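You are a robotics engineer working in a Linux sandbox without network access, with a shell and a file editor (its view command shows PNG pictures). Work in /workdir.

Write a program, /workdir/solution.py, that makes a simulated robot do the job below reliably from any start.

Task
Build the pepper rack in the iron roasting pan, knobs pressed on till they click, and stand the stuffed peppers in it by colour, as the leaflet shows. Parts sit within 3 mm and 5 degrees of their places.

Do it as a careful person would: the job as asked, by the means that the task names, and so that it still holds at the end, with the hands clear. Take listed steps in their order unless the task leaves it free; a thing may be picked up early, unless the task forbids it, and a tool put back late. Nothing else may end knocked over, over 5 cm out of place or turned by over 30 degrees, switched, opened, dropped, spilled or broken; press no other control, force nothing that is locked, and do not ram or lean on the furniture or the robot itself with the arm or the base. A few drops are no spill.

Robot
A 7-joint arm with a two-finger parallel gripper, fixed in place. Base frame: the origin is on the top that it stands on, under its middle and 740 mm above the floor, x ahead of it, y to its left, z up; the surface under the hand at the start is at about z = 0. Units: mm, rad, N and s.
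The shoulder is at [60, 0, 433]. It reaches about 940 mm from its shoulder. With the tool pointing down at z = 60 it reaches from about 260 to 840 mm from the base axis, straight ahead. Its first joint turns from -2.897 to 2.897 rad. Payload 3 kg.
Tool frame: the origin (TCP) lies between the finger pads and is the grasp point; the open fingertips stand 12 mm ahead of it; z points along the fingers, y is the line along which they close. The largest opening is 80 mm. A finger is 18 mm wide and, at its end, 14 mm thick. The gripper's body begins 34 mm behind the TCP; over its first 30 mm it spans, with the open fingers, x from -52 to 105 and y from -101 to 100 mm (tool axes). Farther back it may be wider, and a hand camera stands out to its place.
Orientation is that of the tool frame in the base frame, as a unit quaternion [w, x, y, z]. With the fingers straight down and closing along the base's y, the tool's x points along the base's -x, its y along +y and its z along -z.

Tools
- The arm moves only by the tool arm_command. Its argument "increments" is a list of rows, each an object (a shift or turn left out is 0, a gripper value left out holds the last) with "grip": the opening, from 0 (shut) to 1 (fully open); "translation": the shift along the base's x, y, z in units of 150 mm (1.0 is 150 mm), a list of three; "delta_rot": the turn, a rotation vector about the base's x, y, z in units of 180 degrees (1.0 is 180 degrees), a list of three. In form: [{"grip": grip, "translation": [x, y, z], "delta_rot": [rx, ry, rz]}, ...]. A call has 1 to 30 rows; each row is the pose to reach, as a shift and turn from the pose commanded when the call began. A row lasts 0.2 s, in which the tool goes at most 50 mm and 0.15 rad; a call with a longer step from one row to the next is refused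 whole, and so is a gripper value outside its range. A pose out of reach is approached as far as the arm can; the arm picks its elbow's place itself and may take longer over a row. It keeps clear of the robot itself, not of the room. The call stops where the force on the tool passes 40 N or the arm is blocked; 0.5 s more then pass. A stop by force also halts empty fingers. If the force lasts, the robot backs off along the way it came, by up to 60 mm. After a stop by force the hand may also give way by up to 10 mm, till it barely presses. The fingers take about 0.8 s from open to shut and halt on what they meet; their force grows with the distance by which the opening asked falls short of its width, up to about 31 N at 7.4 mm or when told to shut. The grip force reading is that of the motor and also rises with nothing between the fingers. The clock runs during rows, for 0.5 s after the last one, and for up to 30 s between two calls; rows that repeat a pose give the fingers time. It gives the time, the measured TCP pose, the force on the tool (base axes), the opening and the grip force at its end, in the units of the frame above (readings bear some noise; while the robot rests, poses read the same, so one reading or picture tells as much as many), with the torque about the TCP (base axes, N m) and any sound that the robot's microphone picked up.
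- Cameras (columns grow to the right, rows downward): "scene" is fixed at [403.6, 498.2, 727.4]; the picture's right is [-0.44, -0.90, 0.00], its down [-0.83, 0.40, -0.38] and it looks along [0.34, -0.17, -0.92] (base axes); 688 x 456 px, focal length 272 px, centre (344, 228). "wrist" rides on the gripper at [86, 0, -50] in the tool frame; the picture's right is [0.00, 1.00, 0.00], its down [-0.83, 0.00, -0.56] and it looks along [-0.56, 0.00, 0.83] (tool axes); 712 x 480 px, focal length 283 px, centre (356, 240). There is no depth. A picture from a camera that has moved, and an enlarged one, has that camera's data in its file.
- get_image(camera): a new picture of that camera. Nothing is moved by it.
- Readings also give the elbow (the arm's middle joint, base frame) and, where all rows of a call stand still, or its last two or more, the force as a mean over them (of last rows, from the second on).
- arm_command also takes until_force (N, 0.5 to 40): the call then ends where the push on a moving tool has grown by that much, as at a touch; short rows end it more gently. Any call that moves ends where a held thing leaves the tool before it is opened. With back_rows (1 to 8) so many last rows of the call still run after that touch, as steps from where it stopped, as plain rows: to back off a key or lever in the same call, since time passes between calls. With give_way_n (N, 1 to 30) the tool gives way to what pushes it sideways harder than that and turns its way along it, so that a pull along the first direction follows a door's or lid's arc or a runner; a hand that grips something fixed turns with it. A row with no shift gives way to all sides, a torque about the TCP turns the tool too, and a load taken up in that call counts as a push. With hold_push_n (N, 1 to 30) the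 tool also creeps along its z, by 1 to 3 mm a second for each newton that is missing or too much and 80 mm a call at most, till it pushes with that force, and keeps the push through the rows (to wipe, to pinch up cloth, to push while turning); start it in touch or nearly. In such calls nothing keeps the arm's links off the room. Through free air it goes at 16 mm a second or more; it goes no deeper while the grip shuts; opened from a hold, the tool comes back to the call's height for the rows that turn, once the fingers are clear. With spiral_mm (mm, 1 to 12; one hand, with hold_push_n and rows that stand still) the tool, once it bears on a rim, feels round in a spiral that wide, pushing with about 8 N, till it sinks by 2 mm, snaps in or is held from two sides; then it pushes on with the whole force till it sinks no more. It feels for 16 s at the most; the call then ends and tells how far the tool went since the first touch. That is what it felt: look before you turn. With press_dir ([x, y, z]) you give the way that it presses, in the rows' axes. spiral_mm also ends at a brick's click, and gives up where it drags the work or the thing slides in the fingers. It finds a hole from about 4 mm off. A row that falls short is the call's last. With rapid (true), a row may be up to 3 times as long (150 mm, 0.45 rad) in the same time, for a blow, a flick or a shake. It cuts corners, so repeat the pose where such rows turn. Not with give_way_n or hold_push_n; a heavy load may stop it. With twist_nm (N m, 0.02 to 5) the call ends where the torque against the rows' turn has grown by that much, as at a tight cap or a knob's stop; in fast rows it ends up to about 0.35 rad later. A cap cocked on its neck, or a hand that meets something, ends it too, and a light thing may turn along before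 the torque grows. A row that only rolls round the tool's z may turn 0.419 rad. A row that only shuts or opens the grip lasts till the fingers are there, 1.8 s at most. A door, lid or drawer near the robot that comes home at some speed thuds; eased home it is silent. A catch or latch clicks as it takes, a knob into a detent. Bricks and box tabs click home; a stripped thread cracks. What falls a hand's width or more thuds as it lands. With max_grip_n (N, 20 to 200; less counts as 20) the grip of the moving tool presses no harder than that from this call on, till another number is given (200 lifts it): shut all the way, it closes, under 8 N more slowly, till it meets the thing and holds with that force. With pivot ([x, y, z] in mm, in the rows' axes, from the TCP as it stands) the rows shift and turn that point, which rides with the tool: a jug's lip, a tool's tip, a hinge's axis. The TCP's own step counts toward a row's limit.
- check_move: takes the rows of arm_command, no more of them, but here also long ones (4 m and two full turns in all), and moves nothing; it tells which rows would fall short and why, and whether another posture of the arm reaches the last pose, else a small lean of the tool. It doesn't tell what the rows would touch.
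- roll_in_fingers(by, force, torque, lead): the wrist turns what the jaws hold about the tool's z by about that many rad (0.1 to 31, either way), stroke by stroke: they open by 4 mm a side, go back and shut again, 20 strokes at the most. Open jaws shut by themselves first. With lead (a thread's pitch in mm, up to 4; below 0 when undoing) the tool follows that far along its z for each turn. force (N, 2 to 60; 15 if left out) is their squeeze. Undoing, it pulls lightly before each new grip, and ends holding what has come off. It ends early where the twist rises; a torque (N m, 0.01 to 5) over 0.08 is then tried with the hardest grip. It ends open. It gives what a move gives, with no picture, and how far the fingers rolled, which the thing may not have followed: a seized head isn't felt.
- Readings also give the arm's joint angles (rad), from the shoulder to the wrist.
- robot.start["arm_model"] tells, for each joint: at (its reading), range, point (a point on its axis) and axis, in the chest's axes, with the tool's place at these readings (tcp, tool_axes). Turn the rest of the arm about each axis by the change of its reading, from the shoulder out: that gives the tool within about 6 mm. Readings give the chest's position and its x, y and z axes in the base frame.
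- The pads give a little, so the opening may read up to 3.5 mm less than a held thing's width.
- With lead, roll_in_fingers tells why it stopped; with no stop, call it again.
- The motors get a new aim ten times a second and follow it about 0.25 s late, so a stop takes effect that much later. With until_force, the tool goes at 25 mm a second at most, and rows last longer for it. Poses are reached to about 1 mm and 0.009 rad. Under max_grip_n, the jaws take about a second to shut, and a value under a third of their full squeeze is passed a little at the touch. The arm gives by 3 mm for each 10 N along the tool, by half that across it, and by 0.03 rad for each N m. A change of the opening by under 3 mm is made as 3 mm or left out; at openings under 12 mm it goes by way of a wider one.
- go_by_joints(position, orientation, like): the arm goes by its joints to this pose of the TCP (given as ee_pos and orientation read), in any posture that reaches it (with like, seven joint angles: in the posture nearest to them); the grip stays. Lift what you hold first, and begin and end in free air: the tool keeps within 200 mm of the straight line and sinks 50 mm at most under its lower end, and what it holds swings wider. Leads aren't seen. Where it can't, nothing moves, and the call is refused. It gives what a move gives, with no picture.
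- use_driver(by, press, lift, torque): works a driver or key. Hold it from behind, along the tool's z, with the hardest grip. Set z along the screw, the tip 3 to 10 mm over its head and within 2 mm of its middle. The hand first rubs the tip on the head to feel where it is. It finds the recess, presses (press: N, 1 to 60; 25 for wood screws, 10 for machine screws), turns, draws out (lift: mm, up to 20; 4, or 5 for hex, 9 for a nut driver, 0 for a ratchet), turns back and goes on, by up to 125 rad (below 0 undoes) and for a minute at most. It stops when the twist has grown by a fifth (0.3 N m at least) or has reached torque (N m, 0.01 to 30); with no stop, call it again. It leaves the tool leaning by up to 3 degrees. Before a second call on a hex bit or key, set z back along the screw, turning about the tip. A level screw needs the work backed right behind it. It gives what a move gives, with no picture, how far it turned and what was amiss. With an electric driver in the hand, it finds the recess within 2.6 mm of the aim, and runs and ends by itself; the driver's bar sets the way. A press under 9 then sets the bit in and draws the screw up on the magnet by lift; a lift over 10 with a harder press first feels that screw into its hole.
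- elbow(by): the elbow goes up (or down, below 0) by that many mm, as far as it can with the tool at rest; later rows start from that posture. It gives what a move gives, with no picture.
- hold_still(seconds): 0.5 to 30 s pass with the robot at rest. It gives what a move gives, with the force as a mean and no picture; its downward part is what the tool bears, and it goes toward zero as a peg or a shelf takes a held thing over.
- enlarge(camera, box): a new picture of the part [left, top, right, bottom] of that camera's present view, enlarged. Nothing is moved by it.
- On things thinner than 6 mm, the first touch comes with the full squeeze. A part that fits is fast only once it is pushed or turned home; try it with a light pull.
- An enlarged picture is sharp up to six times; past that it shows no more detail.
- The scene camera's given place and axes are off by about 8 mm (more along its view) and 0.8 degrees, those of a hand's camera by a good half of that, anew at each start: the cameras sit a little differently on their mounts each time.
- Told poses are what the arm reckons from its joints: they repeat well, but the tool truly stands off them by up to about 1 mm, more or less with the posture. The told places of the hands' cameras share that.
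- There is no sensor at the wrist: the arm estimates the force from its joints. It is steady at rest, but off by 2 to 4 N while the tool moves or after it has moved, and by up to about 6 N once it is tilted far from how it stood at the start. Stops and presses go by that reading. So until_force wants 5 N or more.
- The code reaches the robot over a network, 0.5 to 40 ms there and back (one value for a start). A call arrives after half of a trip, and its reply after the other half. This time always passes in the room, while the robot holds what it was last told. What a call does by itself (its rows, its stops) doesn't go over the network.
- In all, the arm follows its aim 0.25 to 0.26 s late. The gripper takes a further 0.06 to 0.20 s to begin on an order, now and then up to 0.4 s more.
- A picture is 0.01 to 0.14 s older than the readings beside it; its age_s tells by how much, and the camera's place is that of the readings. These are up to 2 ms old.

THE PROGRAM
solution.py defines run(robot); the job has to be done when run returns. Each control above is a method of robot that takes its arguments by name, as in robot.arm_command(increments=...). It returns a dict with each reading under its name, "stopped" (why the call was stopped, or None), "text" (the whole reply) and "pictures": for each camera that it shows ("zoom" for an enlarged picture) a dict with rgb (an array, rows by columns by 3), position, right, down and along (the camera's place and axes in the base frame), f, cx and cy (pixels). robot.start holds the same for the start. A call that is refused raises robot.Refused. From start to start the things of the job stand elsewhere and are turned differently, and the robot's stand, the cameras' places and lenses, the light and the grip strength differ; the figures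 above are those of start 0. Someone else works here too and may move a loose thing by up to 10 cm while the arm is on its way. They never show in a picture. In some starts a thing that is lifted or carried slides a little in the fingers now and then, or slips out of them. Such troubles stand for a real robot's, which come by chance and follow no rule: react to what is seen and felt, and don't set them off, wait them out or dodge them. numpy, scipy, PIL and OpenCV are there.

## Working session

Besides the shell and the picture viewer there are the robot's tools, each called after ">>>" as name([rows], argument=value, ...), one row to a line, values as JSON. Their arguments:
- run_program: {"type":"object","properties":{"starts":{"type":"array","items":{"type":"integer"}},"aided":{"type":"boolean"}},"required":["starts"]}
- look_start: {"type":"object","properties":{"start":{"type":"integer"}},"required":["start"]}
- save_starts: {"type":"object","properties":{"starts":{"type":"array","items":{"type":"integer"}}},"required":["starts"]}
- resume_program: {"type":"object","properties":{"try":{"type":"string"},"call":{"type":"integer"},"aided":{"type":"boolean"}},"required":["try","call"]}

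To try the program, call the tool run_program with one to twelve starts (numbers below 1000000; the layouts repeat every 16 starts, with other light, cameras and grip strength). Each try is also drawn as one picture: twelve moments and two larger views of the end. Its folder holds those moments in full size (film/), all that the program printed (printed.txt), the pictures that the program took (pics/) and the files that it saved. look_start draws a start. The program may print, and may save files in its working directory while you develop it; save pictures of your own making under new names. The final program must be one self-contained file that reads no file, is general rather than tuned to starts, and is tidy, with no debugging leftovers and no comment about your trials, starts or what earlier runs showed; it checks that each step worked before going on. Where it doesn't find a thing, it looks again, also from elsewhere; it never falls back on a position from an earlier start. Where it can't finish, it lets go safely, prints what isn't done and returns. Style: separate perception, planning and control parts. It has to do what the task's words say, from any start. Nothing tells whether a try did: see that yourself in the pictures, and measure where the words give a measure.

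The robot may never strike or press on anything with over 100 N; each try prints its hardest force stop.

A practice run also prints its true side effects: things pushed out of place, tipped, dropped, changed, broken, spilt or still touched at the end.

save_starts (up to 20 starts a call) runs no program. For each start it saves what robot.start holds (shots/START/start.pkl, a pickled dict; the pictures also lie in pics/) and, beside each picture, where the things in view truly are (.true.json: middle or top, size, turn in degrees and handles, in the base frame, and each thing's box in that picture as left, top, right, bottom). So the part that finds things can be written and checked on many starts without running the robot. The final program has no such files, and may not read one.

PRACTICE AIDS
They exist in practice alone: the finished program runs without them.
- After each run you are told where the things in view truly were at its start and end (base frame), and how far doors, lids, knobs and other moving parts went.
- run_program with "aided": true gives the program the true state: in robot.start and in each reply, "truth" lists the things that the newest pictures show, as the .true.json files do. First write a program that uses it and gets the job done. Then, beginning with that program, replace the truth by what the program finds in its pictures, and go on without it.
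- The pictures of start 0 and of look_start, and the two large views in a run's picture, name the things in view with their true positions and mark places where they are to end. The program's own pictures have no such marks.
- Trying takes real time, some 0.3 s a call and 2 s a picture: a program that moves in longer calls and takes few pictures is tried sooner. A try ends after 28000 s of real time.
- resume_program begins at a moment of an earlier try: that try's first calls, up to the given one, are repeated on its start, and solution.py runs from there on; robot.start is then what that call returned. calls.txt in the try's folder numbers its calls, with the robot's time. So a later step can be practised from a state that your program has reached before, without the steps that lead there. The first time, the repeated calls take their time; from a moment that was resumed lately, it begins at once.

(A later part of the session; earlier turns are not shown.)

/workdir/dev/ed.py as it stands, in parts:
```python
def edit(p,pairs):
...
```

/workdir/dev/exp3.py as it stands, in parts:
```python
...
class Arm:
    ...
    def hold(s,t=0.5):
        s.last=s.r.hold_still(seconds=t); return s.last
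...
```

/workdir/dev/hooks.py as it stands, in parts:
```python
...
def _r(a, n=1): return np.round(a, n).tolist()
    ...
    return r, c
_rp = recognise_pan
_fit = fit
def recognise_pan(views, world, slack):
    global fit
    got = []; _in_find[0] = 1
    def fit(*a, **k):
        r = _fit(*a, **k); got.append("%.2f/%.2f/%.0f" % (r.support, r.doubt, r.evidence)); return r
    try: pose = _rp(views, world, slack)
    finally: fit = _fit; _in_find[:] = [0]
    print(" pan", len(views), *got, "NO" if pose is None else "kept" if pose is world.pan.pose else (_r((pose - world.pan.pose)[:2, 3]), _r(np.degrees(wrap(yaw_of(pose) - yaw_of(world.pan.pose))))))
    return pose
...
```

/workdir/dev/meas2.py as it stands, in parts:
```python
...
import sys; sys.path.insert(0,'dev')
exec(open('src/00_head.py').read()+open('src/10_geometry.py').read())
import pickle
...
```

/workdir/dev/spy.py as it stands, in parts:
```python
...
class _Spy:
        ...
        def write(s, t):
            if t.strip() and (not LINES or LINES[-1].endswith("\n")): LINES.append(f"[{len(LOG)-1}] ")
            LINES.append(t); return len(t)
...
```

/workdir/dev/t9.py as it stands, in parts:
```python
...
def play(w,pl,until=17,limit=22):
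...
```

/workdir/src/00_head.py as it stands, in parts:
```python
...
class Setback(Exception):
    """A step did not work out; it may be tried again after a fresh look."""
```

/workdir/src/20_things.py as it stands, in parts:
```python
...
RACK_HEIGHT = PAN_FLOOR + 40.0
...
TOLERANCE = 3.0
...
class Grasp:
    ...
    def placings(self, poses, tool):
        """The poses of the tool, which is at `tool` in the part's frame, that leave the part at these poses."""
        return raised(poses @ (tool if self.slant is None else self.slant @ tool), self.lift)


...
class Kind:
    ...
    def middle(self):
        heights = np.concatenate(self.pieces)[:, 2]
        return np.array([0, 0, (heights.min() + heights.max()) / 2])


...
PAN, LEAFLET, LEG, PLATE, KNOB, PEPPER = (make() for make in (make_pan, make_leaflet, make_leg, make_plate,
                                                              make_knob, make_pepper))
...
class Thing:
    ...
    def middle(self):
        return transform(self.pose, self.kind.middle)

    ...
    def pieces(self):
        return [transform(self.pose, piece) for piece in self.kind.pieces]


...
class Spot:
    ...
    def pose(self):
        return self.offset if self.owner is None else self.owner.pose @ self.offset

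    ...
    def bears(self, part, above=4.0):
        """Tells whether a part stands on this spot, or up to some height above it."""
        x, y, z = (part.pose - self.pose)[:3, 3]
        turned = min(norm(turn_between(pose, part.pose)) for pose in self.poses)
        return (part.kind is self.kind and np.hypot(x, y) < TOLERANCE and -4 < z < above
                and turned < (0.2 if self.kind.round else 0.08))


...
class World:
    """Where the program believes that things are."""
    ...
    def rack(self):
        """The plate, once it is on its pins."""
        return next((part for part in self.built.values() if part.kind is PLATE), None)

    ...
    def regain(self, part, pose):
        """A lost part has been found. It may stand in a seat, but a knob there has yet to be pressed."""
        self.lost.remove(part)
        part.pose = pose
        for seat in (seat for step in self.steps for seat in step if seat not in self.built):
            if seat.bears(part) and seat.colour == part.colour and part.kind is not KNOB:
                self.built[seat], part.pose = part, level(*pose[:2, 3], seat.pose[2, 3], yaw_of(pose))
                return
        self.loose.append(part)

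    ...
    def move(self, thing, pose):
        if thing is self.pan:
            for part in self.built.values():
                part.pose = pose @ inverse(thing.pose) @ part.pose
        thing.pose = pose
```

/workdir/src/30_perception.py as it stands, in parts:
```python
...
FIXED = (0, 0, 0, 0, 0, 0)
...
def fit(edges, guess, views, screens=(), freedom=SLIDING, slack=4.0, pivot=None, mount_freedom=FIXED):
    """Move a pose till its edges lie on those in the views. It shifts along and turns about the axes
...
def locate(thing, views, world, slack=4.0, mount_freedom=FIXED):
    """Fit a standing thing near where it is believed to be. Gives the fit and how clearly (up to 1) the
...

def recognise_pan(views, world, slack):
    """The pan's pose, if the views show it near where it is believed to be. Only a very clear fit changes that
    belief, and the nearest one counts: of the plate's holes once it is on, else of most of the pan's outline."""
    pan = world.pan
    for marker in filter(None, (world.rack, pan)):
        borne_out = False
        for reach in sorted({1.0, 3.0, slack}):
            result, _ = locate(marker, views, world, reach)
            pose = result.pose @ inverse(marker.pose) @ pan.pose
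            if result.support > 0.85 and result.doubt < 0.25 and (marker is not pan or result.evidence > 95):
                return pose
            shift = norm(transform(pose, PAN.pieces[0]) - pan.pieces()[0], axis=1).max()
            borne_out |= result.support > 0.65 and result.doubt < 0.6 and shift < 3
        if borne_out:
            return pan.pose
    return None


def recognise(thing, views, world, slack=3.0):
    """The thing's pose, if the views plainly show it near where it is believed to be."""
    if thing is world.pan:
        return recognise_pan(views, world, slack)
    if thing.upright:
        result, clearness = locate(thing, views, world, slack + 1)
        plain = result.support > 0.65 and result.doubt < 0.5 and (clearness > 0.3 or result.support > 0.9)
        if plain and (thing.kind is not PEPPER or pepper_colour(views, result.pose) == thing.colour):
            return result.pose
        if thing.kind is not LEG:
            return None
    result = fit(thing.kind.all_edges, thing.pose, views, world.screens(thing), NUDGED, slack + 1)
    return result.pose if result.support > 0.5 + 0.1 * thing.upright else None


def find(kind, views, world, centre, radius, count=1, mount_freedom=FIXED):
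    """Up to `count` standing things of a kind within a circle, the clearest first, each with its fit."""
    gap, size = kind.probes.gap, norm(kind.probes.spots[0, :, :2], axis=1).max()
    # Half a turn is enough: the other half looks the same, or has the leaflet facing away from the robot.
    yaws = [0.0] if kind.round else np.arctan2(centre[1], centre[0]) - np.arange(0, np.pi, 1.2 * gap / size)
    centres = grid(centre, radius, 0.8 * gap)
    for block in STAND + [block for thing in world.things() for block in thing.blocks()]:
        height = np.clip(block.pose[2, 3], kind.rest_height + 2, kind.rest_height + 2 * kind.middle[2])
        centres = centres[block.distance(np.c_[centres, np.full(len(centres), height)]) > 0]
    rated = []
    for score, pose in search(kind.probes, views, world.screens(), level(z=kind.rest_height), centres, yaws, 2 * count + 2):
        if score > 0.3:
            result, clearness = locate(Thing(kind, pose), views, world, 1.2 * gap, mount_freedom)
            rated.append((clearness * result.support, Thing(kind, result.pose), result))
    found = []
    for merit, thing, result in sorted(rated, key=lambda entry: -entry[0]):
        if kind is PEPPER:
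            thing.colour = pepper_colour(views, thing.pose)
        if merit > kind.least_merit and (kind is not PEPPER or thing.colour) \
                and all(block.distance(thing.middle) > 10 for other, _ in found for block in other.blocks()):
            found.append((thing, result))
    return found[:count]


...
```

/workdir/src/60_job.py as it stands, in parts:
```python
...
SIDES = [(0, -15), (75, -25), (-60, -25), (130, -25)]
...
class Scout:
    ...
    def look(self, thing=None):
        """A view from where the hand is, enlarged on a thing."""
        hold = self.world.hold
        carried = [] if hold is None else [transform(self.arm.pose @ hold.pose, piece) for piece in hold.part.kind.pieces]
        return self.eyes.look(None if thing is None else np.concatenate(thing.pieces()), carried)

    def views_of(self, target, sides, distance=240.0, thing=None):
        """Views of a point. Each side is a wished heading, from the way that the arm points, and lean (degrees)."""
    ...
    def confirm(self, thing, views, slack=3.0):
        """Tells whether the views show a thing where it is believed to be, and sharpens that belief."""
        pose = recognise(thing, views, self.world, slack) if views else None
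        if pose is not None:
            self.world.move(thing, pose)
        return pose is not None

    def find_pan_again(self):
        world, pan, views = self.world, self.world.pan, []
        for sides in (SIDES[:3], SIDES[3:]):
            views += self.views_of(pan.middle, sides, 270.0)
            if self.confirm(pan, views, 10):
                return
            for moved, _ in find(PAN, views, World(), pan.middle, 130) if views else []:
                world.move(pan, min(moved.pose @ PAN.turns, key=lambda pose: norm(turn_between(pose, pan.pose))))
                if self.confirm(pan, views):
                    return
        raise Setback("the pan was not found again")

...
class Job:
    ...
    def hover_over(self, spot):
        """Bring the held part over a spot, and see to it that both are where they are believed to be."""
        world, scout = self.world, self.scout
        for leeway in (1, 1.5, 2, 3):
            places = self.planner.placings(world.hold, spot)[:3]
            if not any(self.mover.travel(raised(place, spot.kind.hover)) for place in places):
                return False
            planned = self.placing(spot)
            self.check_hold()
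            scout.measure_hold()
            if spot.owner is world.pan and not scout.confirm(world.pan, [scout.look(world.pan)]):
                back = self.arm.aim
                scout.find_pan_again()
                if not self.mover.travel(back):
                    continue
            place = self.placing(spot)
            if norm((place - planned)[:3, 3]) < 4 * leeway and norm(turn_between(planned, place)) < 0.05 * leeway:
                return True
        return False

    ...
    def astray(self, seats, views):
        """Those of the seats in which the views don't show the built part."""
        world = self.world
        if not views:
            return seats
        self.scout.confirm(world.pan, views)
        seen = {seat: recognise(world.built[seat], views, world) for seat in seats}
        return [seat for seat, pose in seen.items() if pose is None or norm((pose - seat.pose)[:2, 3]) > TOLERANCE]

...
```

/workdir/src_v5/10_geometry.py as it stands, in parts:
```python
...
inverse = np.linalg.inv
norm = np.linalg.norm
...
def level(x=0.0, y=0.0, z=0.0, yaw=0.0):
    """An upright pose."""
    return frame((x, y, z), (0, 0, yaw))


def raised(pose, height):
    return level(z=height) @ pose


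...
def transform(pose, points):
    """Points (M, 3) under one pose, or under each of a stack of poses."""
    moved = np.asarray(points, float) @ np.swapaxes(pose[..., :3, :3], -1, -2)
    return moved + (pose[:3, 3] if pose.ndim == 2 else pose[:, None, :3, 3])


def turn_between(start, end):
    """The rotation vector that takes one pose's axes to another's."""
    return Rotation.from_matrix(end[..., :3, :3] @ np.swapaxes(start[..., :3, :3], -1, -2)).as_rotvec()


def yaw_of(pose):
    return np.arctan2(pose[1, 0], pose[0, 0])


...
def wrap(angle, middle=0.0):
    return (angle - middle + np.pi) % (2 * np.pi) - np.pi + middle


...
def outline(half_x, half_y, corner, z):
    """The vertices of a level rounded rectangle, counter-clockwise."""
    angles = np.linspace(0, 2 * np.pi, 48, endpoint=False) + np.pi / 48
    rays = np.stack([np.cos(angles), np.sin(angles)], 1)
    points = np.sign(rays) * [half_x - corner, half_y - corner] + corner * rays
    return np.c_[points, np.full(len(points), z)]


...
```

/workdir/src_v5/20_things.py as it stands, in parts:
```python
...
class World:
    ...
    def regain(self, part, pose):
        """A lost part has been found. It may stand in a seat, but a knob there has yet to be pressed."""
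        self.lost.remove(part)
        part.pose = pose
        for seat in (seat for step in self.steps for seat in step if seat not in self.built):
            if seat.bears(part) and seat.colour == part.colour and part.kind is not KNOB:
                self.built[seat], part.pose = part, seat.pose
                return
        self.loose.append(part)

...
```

```bash
cd /workdir && python - <<'EOF'
exec(open('dev/ed.py').read())
edit('src/20_things.py',[
('''part, level(*pose[:2, 3], seat.pose[2, 3], yaw_of(pose))
''','''part, seat.pose
'''),
('''        if thing is self.pan:
            for part in self.built.values():
                part.pose = pose @ inverse(thing.pose) @ part.pose
        thing.pose = pose
''','''        """Take note of a thing's pose. The pan takes the built parts along, and so does the plate beyond its play."""
        if thing is self.rack and norm((pose - self.pan.pose)[:2, 3]) > TOLERANCE:
            self.move(self.pan, raised(pose, -RACK_HEIGHT))
        thing.pose = pose
        if thing is self.pan:
            for seat, part in self.built.items():
                part.pose = seat.pose

    def aim(self, spot):
        """Where to put a part on a spot. What goes through the plate is aimed halfway between its hole and its place
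        in the pan, as the plate has some play."""
        if self.rack is None or spot.owner is not self.pan:
            return spot.pose
        return (spot.pose + raised(self.rack.pose, -RACK_HEIGHT) @ spot.offset) / 2
'''),
])
edit('src/30_perception.py',[
(('def recognise_pan(','    if thing.upright:\n        result, clearness = locate'),'''def recognise_base(base, views, world, slack):
    """The pose of the pan or of the plate on it, if the views show it near where it is believed to be.
    Only a very clear fit changes that belief (for the pan, one of most of its outline), and the nearest counts."""
    borne_out = False
    for reach in sorted({1.0, 3.0, slack}):
        result, _ = locate(base, views, world, reach)
        if result.support > 0.85 and result.doubt < 0.25 and (base.kind is not PAN or result.evidence > 100):
            return result.pose
        shift = norm(transform(result.pose, base.kind.pieces[0]) - base.pieces()[0], axis=1).max()
        borne_out |= result.support > 0.65 and result.doubt < 0.6 and shift < TOLERANCE
    return base.pose if borne_out else None


def recognise(thing, views, world, slack=3.0):
    """The thing's pose, if the views plainly show it near where it is believed to be."""
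    if thing in (world.pan, world.rack):
        return recognise_base(thing, views, world, slack)
'''),
('''def find(kind, views, world, centre, radius, count=1, mount_freedom=FIXED):
    """Up to `count` standing things of a kind within a circle, the clearest first, each with its fit."""
''','''def find(kind, views, world, centre, radius, count=1, mount_freedom=FIXED, foot=None):
    """Up to `count` standing things of a kind within a circle, the clearest first, each with its fit.
    They stand as they were laid out, unless the height of their foot is given."""
    foot = kind.rest_height if foot is None else foot
'''),
('kind.rest_height + 2, kind.rest_height + 2 * kind.middle[2])','foot + 2, foot + 2 * kind.middle[2])'),
('level(z=kind.rest_height), centres','level(z=foot), centres'),
])
edit('src/60_job.py',[
(('    def find_pan_again(self):','        raise Setback("the pan was not found again")'),'''    def confirm_pan(self, views, slack=3.0):
        """Confirm the pan by the plate on it, else by its outline."""
        return any(self.confirm(base, views, slack) for base in (self.world.rack, self.world.pan) if base)

    def find_pan_again(self):
        world, views = self.world, []
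        for sides in (SIDES[:3], SIDES[3:]):
            views += self.views_of(world.pan.middle, sides, 270.0)
            if self.confirm_pan(views, 10):
                return
            for base in filter(None, (world.rack, world.pan)) if views else ():
                for moved, _ in find(base.kind, views, World(), base.middle, 130, foot=base.pose[2, 3]):
                    world.move(base, nearest(moved.pose @ base.kind.turns, base.pose))
                    if self.confirm_pan(views):
                        return
'''),
('''        hold = self.world.hold
        poses = hold.grasp.placings(spot.poses, inverse(hold.pose))
        return min(poses, key=lambda pose: norm(turn_between(pose, self.arm.aim)))
''','''        hold = self.world.hold
        return nearest(hold.grasp.placings(self.world.aim(spot) @ spot.kind.turns, inverse(hold.pose)), self.arm.aim)
'''),
('not scout.confirm(world.pan, [scout.look(world.pan)])','not scout.confirm_pan([scout.look(world.pan)])'),
('        self.scout.confirm(world.pan, views)\n','        self.scout.confirm_pan(views)\n'),
])
edit('src/10_geometry.py',[
('def yaw_of(pose):','''def nearest(poses, pose):
    """Of a stack of poses, the one that is turned least from a pose."""
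    return poses[norm(turn_between(pose, poses), axis=1).argmin()]


def yaw_of(pose):'''),
])
edit('src/20_things.py',[
('turned = min(norm(turn_between(pose, part.pose)) for pose in self.poses)','turned = norm(turn_between(nearest(self.poses, part.pose), part.pose))'),
])
s=open('dev/hooks.py').read()
s=s.replace('_rp = recognise_pan','_rp = recognise_base').replace('def recognise_pan(views, world, slack):','def recognise_base(base, views, world, slack):').replace('_rp(views, world, slack)','_rp(base, views, world, slack)')
s=s.replace('print(" pan", len(views), *got, "NO" if pose is None else "kept" if pose is world.pan.pose else (_r((pose - world.pan.pose)[:2, 3]), _r(np.degrees(wrap(yaw_of(pose) - yaw_of(world.pan.pose))))))','print(" pan", base.name, len(views), *got, "NO" if pose is None else "kept" if pose is base.pose else (_r((pose - world.pan.pose)[:2, 3]), _r(np.degrees(wrap(yaw_of(pose) - yaw_of(world.pan.pose))))))')
open('dev/hooks.py','w').write(s)
EOF
./mk.sh dev/hooks.py dev/spy.py; python -c "
import pyflakes" 2>&1 | tail -1; awk 'length>120{c++} END{print c, "lines over 120"}' <(cat src/*.py); awk '{print length}' <(cat src/*.py) | sort -n | tail -3
```

```text
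2100 solution.py
ModuleNotFoundError: No module named 'pyflakes'
14 lines over 120
128
130
131
```

>>> run_program(starts=[132,133,134,135,138,139,141,143], aided=true)

```text
start 132: the program ran to its end; ended at 592 s after 485 calls; force stops 0; side effects: none; picture: runs/025_start132/film.png
truly, at the start (base frame, mm): iron roasting pan middle [531.0, 133.0, 10.0], turned -140.0 degrees; rack leg middle [361.0, 28.0, 38.0], turned -135.0 degrees; rack leg middle [312.0, -22.0, 38.0], turned -135.0 degrees; holed plate middle [393.0, -153.0, 29.0], turned -135.0 degrees; stuffed pepper middle [763.0, 438.0, 40.0], turned -135.0 degrees; stuffed pepper middle [763.0, 358.0, 40.0], turned -135.0 degrees; stuffed pepper middle [684.0, 279.0, 40.0], turned -135.0 degrees; stuffed pepper middle [763.0, 279.0, 40.0], turned -135.0 degrees; stuffed pepper middle [723.0, 398.0, 40.0], turned -135.0 degrees; stuffed pepper middle [644.0, 319.0, 40.0], turned -135.0 degrees; stuffed pepper middle [842.0, 358.0, 40.0], turned -135.0 degrees; stuffed pepper middle [723.0, 319.0, 40.0], turned -135.0 degrees; stuffed pepper middle [684.0, 358.0, 40.0], turned -135.0 degrees; stuffed pepper middle [803.0, 398.0, 40.0], turned -135.0 degrees; stuffed pepper middle [723.0, 240.0, 40.0], turned -135.0 degrees; wooden knob middle [304.0, -76.0, 24.0], turned 85.0 degrees
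truly, at the end (base frame, mm): iron roasting pan middle [532.0, 133.0, 10.0], turned -140.0 degrees; holed plate middle [531.0, 134.0, 52.0], turned -140.0 degrees; stuffed pepper middle [617.0, 149.0, 40.0], turned -5.0 degrees; stuffed pepper middle [560.0, 216.0, 40.0], turned 60.0 degrees; stuffed pepper middle [446.0, 120.0, 40.0], turned -35.0 degrees; stuffed pepper middle [502.0, 51.0, 40.0], turned 160.0 degrees; stuffed pepper middle [579.0, 115.0, 40.0], turned 175.0 degrees; stuffed pepper middle [541.0, 83.0, 40.0], turned 175.0 degrees; stuffed pepper middle [484.0, 151.0, 40.0], turned -35.0 degrees; stuffed pepper middle [523.0, 183.0, 40.0], turned 175.0 degrees; stuffed pepper middle [571.0, 166.0, 40.0], turned -110.0 degrees; stuffed pepper middle [494.0, 102.0, 40.0], turned 52.0 degrees; stuffed pepper middle [532.0, 134.0, 40.0], turned -126.0 degrees; wooden knob middle [619.0, 206.0, 64.0], turned 34.0 degrees; wooden knob middle [444.0, 61.0, 64.0], turned 58.0 degrees; rack leaflet middle [789.0, -5.0, 133.0], turned -128.0 degrees
cpu 58 calls 486 [484] The rack is built and the peppers stand in it.

start 133: the program ran to its end; ended at 554 s after 483 calls; force stops 0; side effects: none; picture: runs/025_start133/film.png
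truly, at the start (base frame, mm): iron roasting pan middle [283.0, 73.0, 10.0], turned -89.0 degrees; rack leg middle [236.0, -125.0, 38.0], turned -90.0 degrees; rack leg middle [236.0, -195.0, 38.0], turned -90.0 degrees; holed plate middle [386.0, -230.0, 29.0], turned -90.0 degrees; stuffed pepper middle [230.0, 449.0, 40.0], turned -90.0 degrees; stuffed pepper middle [286.0, 393.0, 40.0], turned -90.0 degrees; stuffed pepper middle [286.0, 281.0, 40.0], turned -90.0 degrees; stuffed pepper middle [342.0, 337.0, 40.0], turned -90.0 degrees; stuffed pepper middle [230.0, 393.0, 40.0], turned -90.0 degrees; stuffed pepper middle [230.0, 281.0, 40.0], turned -90.0 degrees; stuffed pepper middle [342.0, 449.0, 40.0], turned -90.0 degrees; stuffed pepper middle [286.0, 337.0, 40.0], turned -90.0 degrees; stuffed pepper middle [230.0, 337.0, 40.0], turned -90.0 degrees; stuffed pepper middle [286.0, 449.0, 40.0], turned -90.0 degrees; stuffed pepper middle [342.0, 281.0, 40.0], turned -90.0 degrees; wooden knob middle [236.0, -265.0, 24.0], turned 90.0 degrees
truly, at the end (base frame, mm): iron roasting pan middle [283.0, 73.0, 10.0], turned -89.0 degrees; rack leg middle [282.0, 187.0, 35.0], turned -89.0 degrees; holed plate middle [283.0, 73.0, 52.0], turned -89.0 degrees; stuffed pepper middle [242.0, -4.0, 40.0], turned -164.0 degrees; stuffed pepper middle [238.0, 147.0, 40.0], turned -149.0 degrees; stuffed pepper middle [326.0, 149.0, 40.0], turned -119.0 degrees; stuffed pepper middle [328.0, -2.0, 40.0], turned -134.0 degrees; stuffed pepper middle [328.0, 49.0, 40.0], turned -119.0 degrees; stuffed pepper middle [328.0, 98.0, 40.0], turned -134.0 degrees; stuffed pepper middle [238.0, 97.0, 40.0], turned -149.0 degrees; stuffed pepper middle [239.0, 46.0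, 40.0], turned -119.0 degrees; stuffed pepper middle [283.0, 122.0, 40.0], turned -89.0 degrees; stuffed pepper middle [285.0, 23.0, 40.0], turned -134.0 degrees; stuffed pepper middle [283.0, 73.0, 40.0], turned -89.0 degrees; wooden knob middle [282.0, 187.0, 64.0], turned -164.0 degrees; wooden knob middle [285.0, -42.0, 64.0], turned -13.0 degrees
cpu 56 calls 484 [482] The rack is built and the peppers stand in it.

start 134: the program ran to its end; ended at 596 s after 485 calls; force stops 0; side effects: none; picture: runs/025_start134/film.png
truly, at the start (base frame, mm): iron roasting pan middle [528.0, 138.0, 10.0], turned -128.0 degrees; rack leg middle [361.0, 28.0, 38.0], turned -135.0 degrees; rack leg middle [312.0, -22.0, 38.0], turned -135.0 degrees; holed plate middle [393.0, -153.0, 29.0], turned -135.0 degrees; stuffed pepper middle [763.0, 438.0, 40.0], turned -135.0 degrees; stuffed pepper middle [763.0, 358.0, 40.0], turned -135.0 degrees; stuffed pepper middle [684.0, 279.0, 40.0], turned -135.0 degrees; stuffed pepper middle [763.0, 279.0, 40.0], turned -135.0 degrees; stuffed pepper middle [723.0, 398.0, 40.0], turned -135.0 degrees; stuffed pepper middle [644.0, 319.0, 40.0], turned -135.0 degrees; stuffed pepper middle [842.0, 358.0, 40.0], turned -135.0 degrees; stuffed pepper middle [723.0, 319.0, 40.0], turned -135.0 degrees; stuffed pepper middle [684.0, 358.0, 40.0], turned -135.0 degrees; stuffed pepper middle [803.0, 398.0, 40.0], turned -135.0 degrees; stuffed pepper middle [723.0, 240.0, 40.0], turned -135.0 degrees; wooden knob middle [266.0, -115.0, 24.0], turned 17.0 degrees
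truly, at the end (base frame, mm): iron roasting pan middle [528.0, 138.0, 10.0], turned -128.0 degrees; holed plate middle [528.0, 138.0, 52.0], turned -128.0 degrees; stuffed pepper middle [609.0, 170.0, 40.0], turned 22.0 degrees; stuffed pepper middle [515.0, 51.0, 40.0], turned -98.0 degrees; stuffed pepper middle [446.0, 105.0, 40.0], turned 156.0 degrees; stuffed pepper middle [539.0, 224.0, 40.0], turned 172.0 degrees; stuffed pepper middle [509.0, 184.0, 40.0], turned -174.0 degrees; stuffed pepper middle [545.0, 90.0, 40.0], turned -173.0 degrees; stuffed pepper middle [478.0, 144.0, 40.0], turned -31.0 degrees; stuffed pepper middle [577.0, 129.0, 40.0], turned -173.0 degrees; stuffed pepper middle [497.0, 98.0, 40.0], turned -128.0 degrees; stuffed pepper middle [527.0, 138.0, 40.0], turned 66.0 degrees; stuffed pepper middle [559.0, 177.0, 40.0], turned -113.0 degrees; wooden knob middle [458.0, 48.0, 64.0], turned 54.0 degrees; wooden knob middle [598.0, 227.0, 64.0], turned 96.0 degrees; rack leaflet middle [752.0, -94.0, 133.0], turned -135.0 degrees
cpu 58 calls 486 [484] The rack is built and the peppers stand in it.

start 135: the program ran to its end; ended at 560 s after 475 calls; force stops 0; side effects: none; picture: runs/025_start135/film.png
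truly, at the start (base frame, mm): iron roasting pan middle [325.0, -58.0, 10.0], turned -136.0 degrees; rack leg middle [149.0, -185.0, 38.0], turned -135.0 degrees; rack leg middle [100.0, -234.0, 38.0], turned -135.0 degrees; holed plate middle [181.0, -365.0, 29.0], turned -135.0 degrees; stuffed pepper middle [551.0, 226.0, 40.0], turned -135.0 degrees; stuffed pepper middle [551.0, 146.0, 40.0], turned -135.0 degrees; stuffed pepper middle [472.0, 67.0, 40.0], turned -135.0 degrees; stuffed pepper middle [551.0, 67.0, 40.0], turned -135.0 degrees; stuffed pepper middle [511.0, 186.0, 40.0], turned -135.0 degrees; stuffed pepper middle [432.0, 107.0, 40.0], turned -135.0 degrees; stuffed pepper middle [630.0, 146.0, 40.0], turned -135.0 degrees; stuffed pepper middle [511.0, 107.0, 40.0], turned -135.0 degrees; stuffed pepper middle [472.0, 146.0, 40.0], turned -135.0 degrees; stuffed pepper middle [590.0, 186.0, 40.0], turned -135.0 degrees; stuffed pepper middle [511.0, 28.0, 40.0], turned -135.0 degrees; wooden knob middle [50.0, -284.0, 24.0], turned 45.0 degrees
truly, at the end (base frame, mm): iron roasting pan middle [325.0, -58.0, 10.0], turned -136.0 degrees; rack leg middle [244.0, -138.0, 35.0], turned -136.0 degrees; holed plate middle [326.0, -59.0, 52.0], turned -136.0 degrees; stuffed pepper middle [302.0, -144.0, 40.0], turned 149.0 degrees; stuffed pepper middle [242.0, -80.0, 40.0], turned 164.0 degrees; stuffed pepper middle [410.0, -39.0, 40.0], turned 164.0 degrees; stuffed pepper middle [349.0, 25.0, 40.0], turned 165.0 degrees; stuffed pepper middle [339.0, -108.0, 40.0], turned -166.0 degrees; stuffed pepper middle [375.0, -73.0, 40.0], turned 179.0 degrees; stuffed pepper middle [313.0, -10.0, 40.0], turned 165.0 degrees; stuffed pepper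 middle [278.0, -46.0, 40.0], turned 179.0 degrees; stuffed pepper middle [361.0, -24.0, 40.0], turned -136.0 degrees; stuffed pepper middle [326.0, -59.0, 40.0], turned -136.0 degrees; stuffed pepper middle [290.0, -93.0, 40.0], turned -151.0 degrees; wooden knob middle [244.0, -138.0, 64.0], turned 89.0 degrees; wooden knob middle [407.0, 21.0, 64.0], turned 151.0 degrees
cpu 62 calls 476 [474] The rack is built and the peppers stand in it.

start 138: the program ran to its end; ended at 564 s after 478 calls; force stops 0; side effects: none; picture: runs/025_start138/film.png
truly, at the start (base frame, mm): iron roasting pan middle [492.0, -109.0, 10.0], turned -46.0 degrees; rack leg middle [611.0, -273.0, 38.0], turned -46.0 degrees; rack leg middle [659.0, -323.0, 38.0], turned -46.0 degrees; holed plate middle [791.0, -243.0, 29.0], turned -46.0 degrees; stuffed pepper middle [199.0, 127.0, 40.0], turned -45.0 degrees; stuffed pepper middle [278.0, 127.0, 40.0], turned -45.0 degrees; stuffed pepper middle [357.0, 47.0, 40.0], turned -45.0 degrees; stuffed pepper middle [357.0, 127.0, 40.0], turned -45.0 degrees; stuffed pepper middle [238.0, 87.0, 40.0], turned -45.0 degrees; stuffed pepper middle [317.0, 8.0, 40.0], turned -45.0 degrees; stuffed pepper middle [278.0, 206.0, 40.0], turned -45.0 degrees; stuffed pepper middle [317.0, 87.0, 40.0], turned -45.0 degrees; stuffed pepper middle [278.0, 47.0, 40.0], turned -45.0 degrees; stuffed pepper middle [238.0, 166.0, 40.0], turned -45.0 degrees; stuffed pepper middle [397.0, 87.0, 40.0], turned -45.0 degrees; wooden knob middle [705.0, -407.0, 24.0], turned -170.0 degrees
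truly, at the end (base frame, mm): iron roasting pan middle [492.0, -109.0, 10.0], turned -46.0 degrees; holed plate middle [491.0, -109.0, 52.0], turned -46.0 degrees; stuffed pepper middle [407.0, -86.0, 40.0], turned -31.0 degrees; stuffed pepper middle [575.0, -133.0, 40.0], turned -31.0 degrees; stuffed pepper middle [512.0, -195.0, 40.0], turned 164.0 degrees; stuffed pepper middle [471.0, -25.0, 40.0], turned -31.0 degrees; stuffed pepper middle [541.0, -97.0, 40.0], turned -16.0 degrees; stuffed pepper middle [505.0, -61.0, 40.0], turned -1.0 degrees; stuffed pepper middle [477.0, -158.0, 40.0], turned -46.0 degrees; stuffed pepper middle [442.0, -122.0, 40.0], turned -1.0 degrees; stuffed pepper middle [456.0, -74.0, 40.0], turned -61.0 degrees; stuffed pepper middle [490.0, -110.0, 40.0], turned -61.0 degrees; stuffed pepper middle [526.0, -147.0, 40.0], turned -61.0 degrees; wooden knob middle [570.0, -192.0, 64.0], turned -157.0 degrees; wooden knob middle [412.0, -27.0, 64.0], turned 53.0 degrees; rack leaflet middle [720.0, 119.0, 133.0], turned -44.0 degrees
cpu 57 calls 479 [477] The rack is built and the peppers stand in it.

start 139: the program ran to its end; ended at 612 s after 526 calls; force stops 0; side effects: none; picture: runs/025_start139/film.png
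truly, at the start (base frame, mm): iron roasting pan middle [304.0, 201.0, 10.0], turned -166.0 degrees; rack leg middle [236.0, -25.0, 38.0], turned -90.0 degrees; rack leg middle [236.0, -95.0, 38.0], turned -90.0 degrees; holed plate middle [386.0, -130.0, 29.0], turned -90.0 degrees; stuffed pepper middle [230.0, 549.0, 40.0], turned -90.0 degrees; stuffed pepper middle [286.0, 493.0, 40.0], turned -90.0 degrees; stuffed pepper middle [286.0, 381.0, 40.0], turned -90.0 degrees; stuffed pepper middle [342.0, 437.0, 40.0], turned -90.0 degrees; stuffed pepper middle [230.0, 493.0, 40.0], turned -90.0 degrees; stuffed pepper middle [230.0, 381.0, 40.0], turned -90.0 degrees; stuffed pepper middle [342.0, 549.0, 40.0], turned -90.0 degrees; stuffed pepper middle [286.0, 437.0, 40.0], turned -90.0 degrees; stuffed pepper middle [230.0, 437.0, 40.0], turned -90.0 degrees; stuffed pepper middle [286.0, 549.0, 40.0], turned -90.0 degrees; stuffed pepper middle [342.0, 381.0, 40.0], turned -90.0 degrees; wooden knob middle [236.0, -165.0, 24.0], turned 90.0 degrees
truly, at the end (base frame, mm): iron roasting pan middle [304.0, 201.0, 10.0], turned -166.0 degrees; holed plate middle [304.0, 201.0, 52.0], turned 14.0 degrees; stuffed pepper middle [365.0, 262.0, 40.0], turned -61.0 degrees; stuffed pepper middle [387.0, 176.0, 40.0], turned 134.0 degrees; stuffed pepper middle [221.0, 226.0, 40.0], turned -76.0 degrees; stuffed pepper middle [242.0, 140.0, 40.0], turned -106.0 degrees; stuffed pepper middle [317.0, 250.0, 40.0], turned -31.0 degrees; stuffed pepper middle [269.0, 237.0, 40.0], turned -30.0 degrees; stuffed pepper middle [290.0, 152.0, 40.0], turned -46.0 degrees; stuffed pepper middle [339.0, 164.0, 40.0], turned 149.0 degrees; stuffed pepper middle [353.0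, 213.0, 40.0], turned -106.0 degrees; stuffed pepper middle [303.0, 201.0, 40.0], turned -91.0 degrees; stuffed pepper middle [256.0, 189.0, 40.0], turned -91.0 degrees; wooden knob middle [415.0, 229.0, 64.0], turned 164.0 degrees; wooden knob middle [193.0, 173.0, 64.0], turned -44.0 degrees; rack leaflet middle [591.0, 182.0, 133.0], turned -92.0 degrees
cpu 58 calls 527 [525] The rack is built and the peppers stand in it.

start 141: the program ran to its end; ended at 596 s after 483 calls; force stops 0; side effects: none; picture: runs/025_start141/film.png
truly, at the start (base frame, mm): iron roasting pan middle [534.0, 135.0, 10.0], turned -131.0 degrees; rack leg middle [361.0, 28.0, 38.0], turned -135.0 degrees; rack leg middle [312.0, -22.0, 38.0], turned -135.0 degrees; holed plate middle [393.0, -153.0, 29.0], turned -135.0 degrees; stuffed pepper middle [763.0, 438.0, 40.0], turned -135.0 degrees; stuffed pepper middle [763.0, 359.0, 40.0], turned -135.0 degrees; stuffed pepper middle [684.0, 279.0, 40.0], turned -135.0 degrees; stuffed pepper middle [763.0, 279.0, 40.0], turned -135.0 degrees; stuffed pepper middle [723.0, 398.0, 40.0], turned -135.0 degrees; stuffed pepper middle [644.0, 319.0, 40.0], turned -135.0 degrees; stuffed pepper middle [842.0, 359.0, 40.0], turned -135.0 degrees; stuffed pepper middle [723.0, 319.0, 40.0], turned -135.0 degrees; stuffed pepper middle [684.0, 359.0, 40.0], turned -135.0 degrees; stuffed pepper middle [803.0, 398.0, 40.0], turned -135.0 degrees; stuffed pepper middle [723.0, 240.0, 40.0], turned -135.0 degrees; wooden knob middle [291.0, -68.0, 24.0], turned -179.0 degrees
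truly, at the end (base frame, mm): iron roasting pan middle [534.0, 135.0, 10.0], turned -131.0 degrees; holed plate middle [534.0, 134.0, 52.0], turned -131.0 degrees; stuffed pepper middle [617.0, 163.0, 40.0], turned 12.0 degrees; stuffed pepper middle [519.0, 48.0, 40.0], turned -101.0 degrees; stuffed pepper middle [550.0, 221.0, 40.0], turned 154.0 degrees; stuffed pepper middle [452.0, 106.0, 40.0], turned 169.0 degrees; stuffed pepper middle [584.0, 125.0, 40.0], turned -176.0 degrees; stuffed pepper middle [551.0, 86.0, 40.0], turned -176.0 degrees; stuffed pepper middle [484.0, 143.0, 40.0], turned -26.0 degrees; stuffed pepper middle [517.0, 181.0, 40.0], turned -176.0 degrees; stuffed pepper middle [501.0, 97.0, 40.0], turned -116.0 degrees; stuffed pepper middle [533.0, 134.0, 40.0], turned 64.0 degrees; stuffed pepper middle [567.0, 173.0, 40.0], turned -116.0 degrees; wooden knob middle [608.0, 221.0, 64.0], turned 125.0 degrees; wooden knob middle [460.0, 49.0, 64.0], turned 134.0 degrees; rack leaflet middle [789.0, -20.0, 133.0], turned -130.0 degrees
cpu 57 calls 484 [482] The rack is built and the peppers stand in it.

start 143: the program ran to its end; ended at 607 s after 541 calls; force stops 0; side effects: none; picture: runs/025_start143/film.png
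truly, at the start (base frame, mm): iron roasting pan middle [264.0, 178.0, 10.0], turned -89.0 degrees; rack leg middle [215.0, -27.0, 38.0], turned -89.0 degrees; rack leg middle [216.0, -97.0, 38.0], turned -89.0 degrees; holed plate middle [366.0, -129.0, 29.0], turned -89.0 degrees; stuffed pepper middle [230.0, 549.0, 40.0], turned -90.0 degrees; stuffed pepper middle [286.0, 493.0, 40.0], turned -90.0 degrees; stuffed pepper middle [286.0, 381.0, 40.0], turned -90.0 degrees; stuffed pepper middle [342.0, 437.0, 40.0], turned -90.0 degrees; stuffed pepper middle [230.0, 493.0, 40.0], turned -90.0 degrees; stuffed pepper middle [230.0, 381.0, 40.0], turned -90.0 degrees; stuffed pepper middle [342.0, 549.0, 40.0], turned -90.0 degrees; stuffed pepper middle [286.0, 437.0, 40.0], turned -90.0 degrees; stuffed pepper middle [230.0, 437.0, 40.0], turned -90.0 degrees; stuffed pepper middle [286.0, 549.0, 40.0], turned -90.0 degrees; stuffed pepper middle [342.0, 381.0, 40.0], turned -90.0 degrees; wooden knob middle [245.0, -170.0, 24.0], turned 1.0 degrees
truly, at the end (base frame, mm): iron roasting pan middle [264.0, 178.0, 10.0], turned -89.0 degrees; rack leg middle [262.0, 292.0, 35.0], turned -89.0 degrees; holed plate middle [264.0, 178.0, 52.0], turned -89.0 degrees; stuffed pepper middle [221.0, 102.0, 40.0], turned -164.0 degrees; stuffed pepper middle [307.0, 253.0, 40.0], turned -149.0 degrees; stuffed pepper middle [219.0, 253.0, 40.0], turned 16.0 degrees; stuffed pepper middle [308.0, 105.0, 40.0], turned -149.0 degrees; stuffed pepper middle [220.0, 202.0, 40.0], turned -134.0 degrees; stuffed pepper middle [307.0, 203.0, 40.0], turned -119.0 degrees; stuffed pepper middle [220.0, 152.0, 40.0], turned -149.0 degrees; stuffed pepper middle [308.0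, 153.0, 40.0], turned -119.0 degrees; stuffed pepper middle [264.0, 227.0, 40.0], turned -89.0 degrees; stuffed pepper middle [264.0, 178.0, 40.0], turned -89.0 degrees; stuffed pepper middle [265.0, 128.0, 40.0], turned -104.0 degrees; wooden knob middle [266.0, 64.0, 64.0], turned 62.0 degrees; wooden knob middle [262.0, 292.0, 64.0], turned -74.0 degrees
cpu 59 calls 542 [132] Setback: the hand could not rise: stopped in row 2: the held thi|[540] The rack is built and the peppers stand in it.
```

```bash
cd /workdir && OMP_NUM_THREADS=1 python dev/p2.py 025 | head -13 | cut -c1-200; grep -v "  pan \| see " runs/025_start143/out.txt | grep -B1 -A7 "Setback" | cut -c1-150; grep -h "  pan " runs/025*/out.txt | awk '{k=$NF; if(k!="kept"&&k!="NO")k="upd"; n[$3" "$4" "k]++} END{for(k in n)print k,n[k]}'; grep -v "  pan \| see \|seated" runs/025_start139/out.txt | sed -n 7,18p | cut -c1-130
```

```text
start132 first [-0. -1.] plate [ 0.1 -1.4] belief [-0. -1.] peppers [-0.2 -0.7] rot 0.1 scatter [0.6 0.6] max 1.9
start133 first [0.7 0.3] plate [0. 0.] belief [0.7 0.3] peppers [0.5 0.4] rot 0.3 scatter [0.5 0.7] max 2.3
start134 first [1.1 0.4] plate [0. 0.] belief [1.1 0.4] peppers [ 1. -0.] rot -0.0 scatter [0.7 0.6] max 2.4
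start135 first [-0.   0.6] plate [-0.   1.4] belief [-0.   0.6] peppers [0.2 1.5] rot 0.0 scatter [0.5 0.5] max 2.7
start138 first [ 0.2 -0.4] plate [-0.7 -0.7] belief [ 0.2 -0.4] peppers [-0.  -1.2] rot -0.1 scatter [0.5 0.5] max 2.2
start139 first [-0.  -0.1] plate [0. 0.] belief [-0.  -0.1] peppers [0.2 0. ] rot 0.2 scatter [0.5 0.3] max 1.4
start141 first [0.6 0.1] plate [0.8 0.7] belief [0.6 0.1] peppers [0.5 0.5] rot 0.2 scatter [0.7 0.5] max 1.8
start143 first [-0.3  0.5] plate [0. 0.] belief [-0.1  0.6] peppers [ 0.2 -0.1] rot 0.1 scatter [0.6 0.4] max 1.7
lean | vs pan | vs plate | seen | tool at seat (heading frame)
-5 5 29 [ 0.22 -0.4   0.3  -0.27  0.12 -0.24  0.28 -0.13  0.  ] sd [0.58 0.85 0.66 0.89 0.57 0.53 0.46 0.43 0.26]
-15 -5 19 [ 0.3  -0.14 -0.04 -0.07  0.04  0.02  0.12  0.08 -0.11] sd [0.89 0.57 0.46 0.62 0.55 0.52 0.38 0.47 0.17]
-28 -15 21 [-0.03 -0.15  0.03 -0.15 -0.07  0.04  0.16  0.02 -0.07] sd [1.09 0.75 0.66 0.7  0.69 0.65 0.52 0.44 0.19]
-50 -28 19 [ 0.26 -0.5   0.22 -0.46 -0.14 -0.31  0.1  -0.14 -0.03] sd [0.95 0.6  0.67 0.55 0.74 0.55 0.5  0.34 0.23]
[124] TAKE plate 4.1 [24.0, -10.0, 0.0] [-41.0, -10.0] [0.0, 0.0, 4.0]  146.6
[132] Setback: the hand could not rise: stopped in row 2: the held thing left the tool; the commanded pose is now the measured one.
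[155] find plate 1 of 2 ['[368, -128, 22]'] | [(1.0, 0.95, 368, -128), (0.78, 0.72, 368, -179), (0.77, 0.71, 368, -78), (0.67, 0.72, 412, -153), (0.67
[164]  refit plate sup 1.00 clear 0.90 doubt 0.17 ev 603 [368, -128, 29] az0 tilt0 3
[168] TAKE plate 4.1 [23.0, -10.0, 0.0] [-40.0, -10.0] [0.0, 0.0, 4.0]  195.4
[180]  hand plate sup 0.70 doubt 0.10 [0.5, -0.6, 1.7] [-0.1, -0.9, 0.0]
[185]  seated [-0.1, 0.5, 1.1] [] True
[197]  refit plate sup 1.00 clear 0.92 doubt 0.20 ev 618 [264, 178, 52] az0 tilt0 3
[202] TAKE knob 1.7 [-2.0, -36.0, 0.0] [-2.0, -36.0] [0.0, 0.0, 25.0]  231.7
plate 1 kept 3
pan 3 upd 9
plate 1 upd 214
pan 1 kept 26
[47] find pepper 11 of 11 ['g[342, 549, 5]', 'r[342, 437, 5]', 'y[286, 549, 5]', 'r[230, 550, 5]', 'g[287, 437, 5]', 'y[342, 381, 
[52] TAKE leg 3.4 [8.0, -42.0, 0.0] [71.0, -42.0] [0.0, 0.0, 43.0]  75.9
[63]  hand leg sup 0.66 doubt 0.22 [-0.0, -0.1, 1.5] [0.0, -0.0, 0.1]
[79]  refit leg sup 0.80 clear 0.89 doubt 0.15 ev 223 [415, 228, 36] az0 tilt0 3
[84] TAKE leg 3.2 [28.0, -42.0, 0.0] [68.0, -42.0] [0.0, 0.0, 43.0]  112.6
[96]  hand leg sup 0.68 doubt 0.25 [0.0, -0.5, 1.4] [0.0, 0.0, 0.1]
[113]  refit leg sup 0.84 clear 0.89 doubt 0.17 ev 229 [353, 213, 36] az0 tilt0 3
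[117] TAKE leg 6.4 [-52.0, -30.0, 0.0] [-69.0, -30.0] [0.0, 0.0, 56.0]  148.7
[128]  hand leg sup 0.67 doubt 0.10 [0.0, 0.6, 0.0] [0.0, 0.0, -0.1]
[146]  refit leg sup 0.94 clear 0.91 doubt 0.12 ev 242 [193, 174, 35] az0 tilt0 3
[150] TAKE plate 2.0 [22.0, -0.0, 0.0] [64.0, -0.0] [0.0, 0.0, 3.0]  183.8
[161]  hand plate sup 0.89 doubt 0.08 [0.1, -0.3, 0.9] [0.0, 0.3, -0.1]
```

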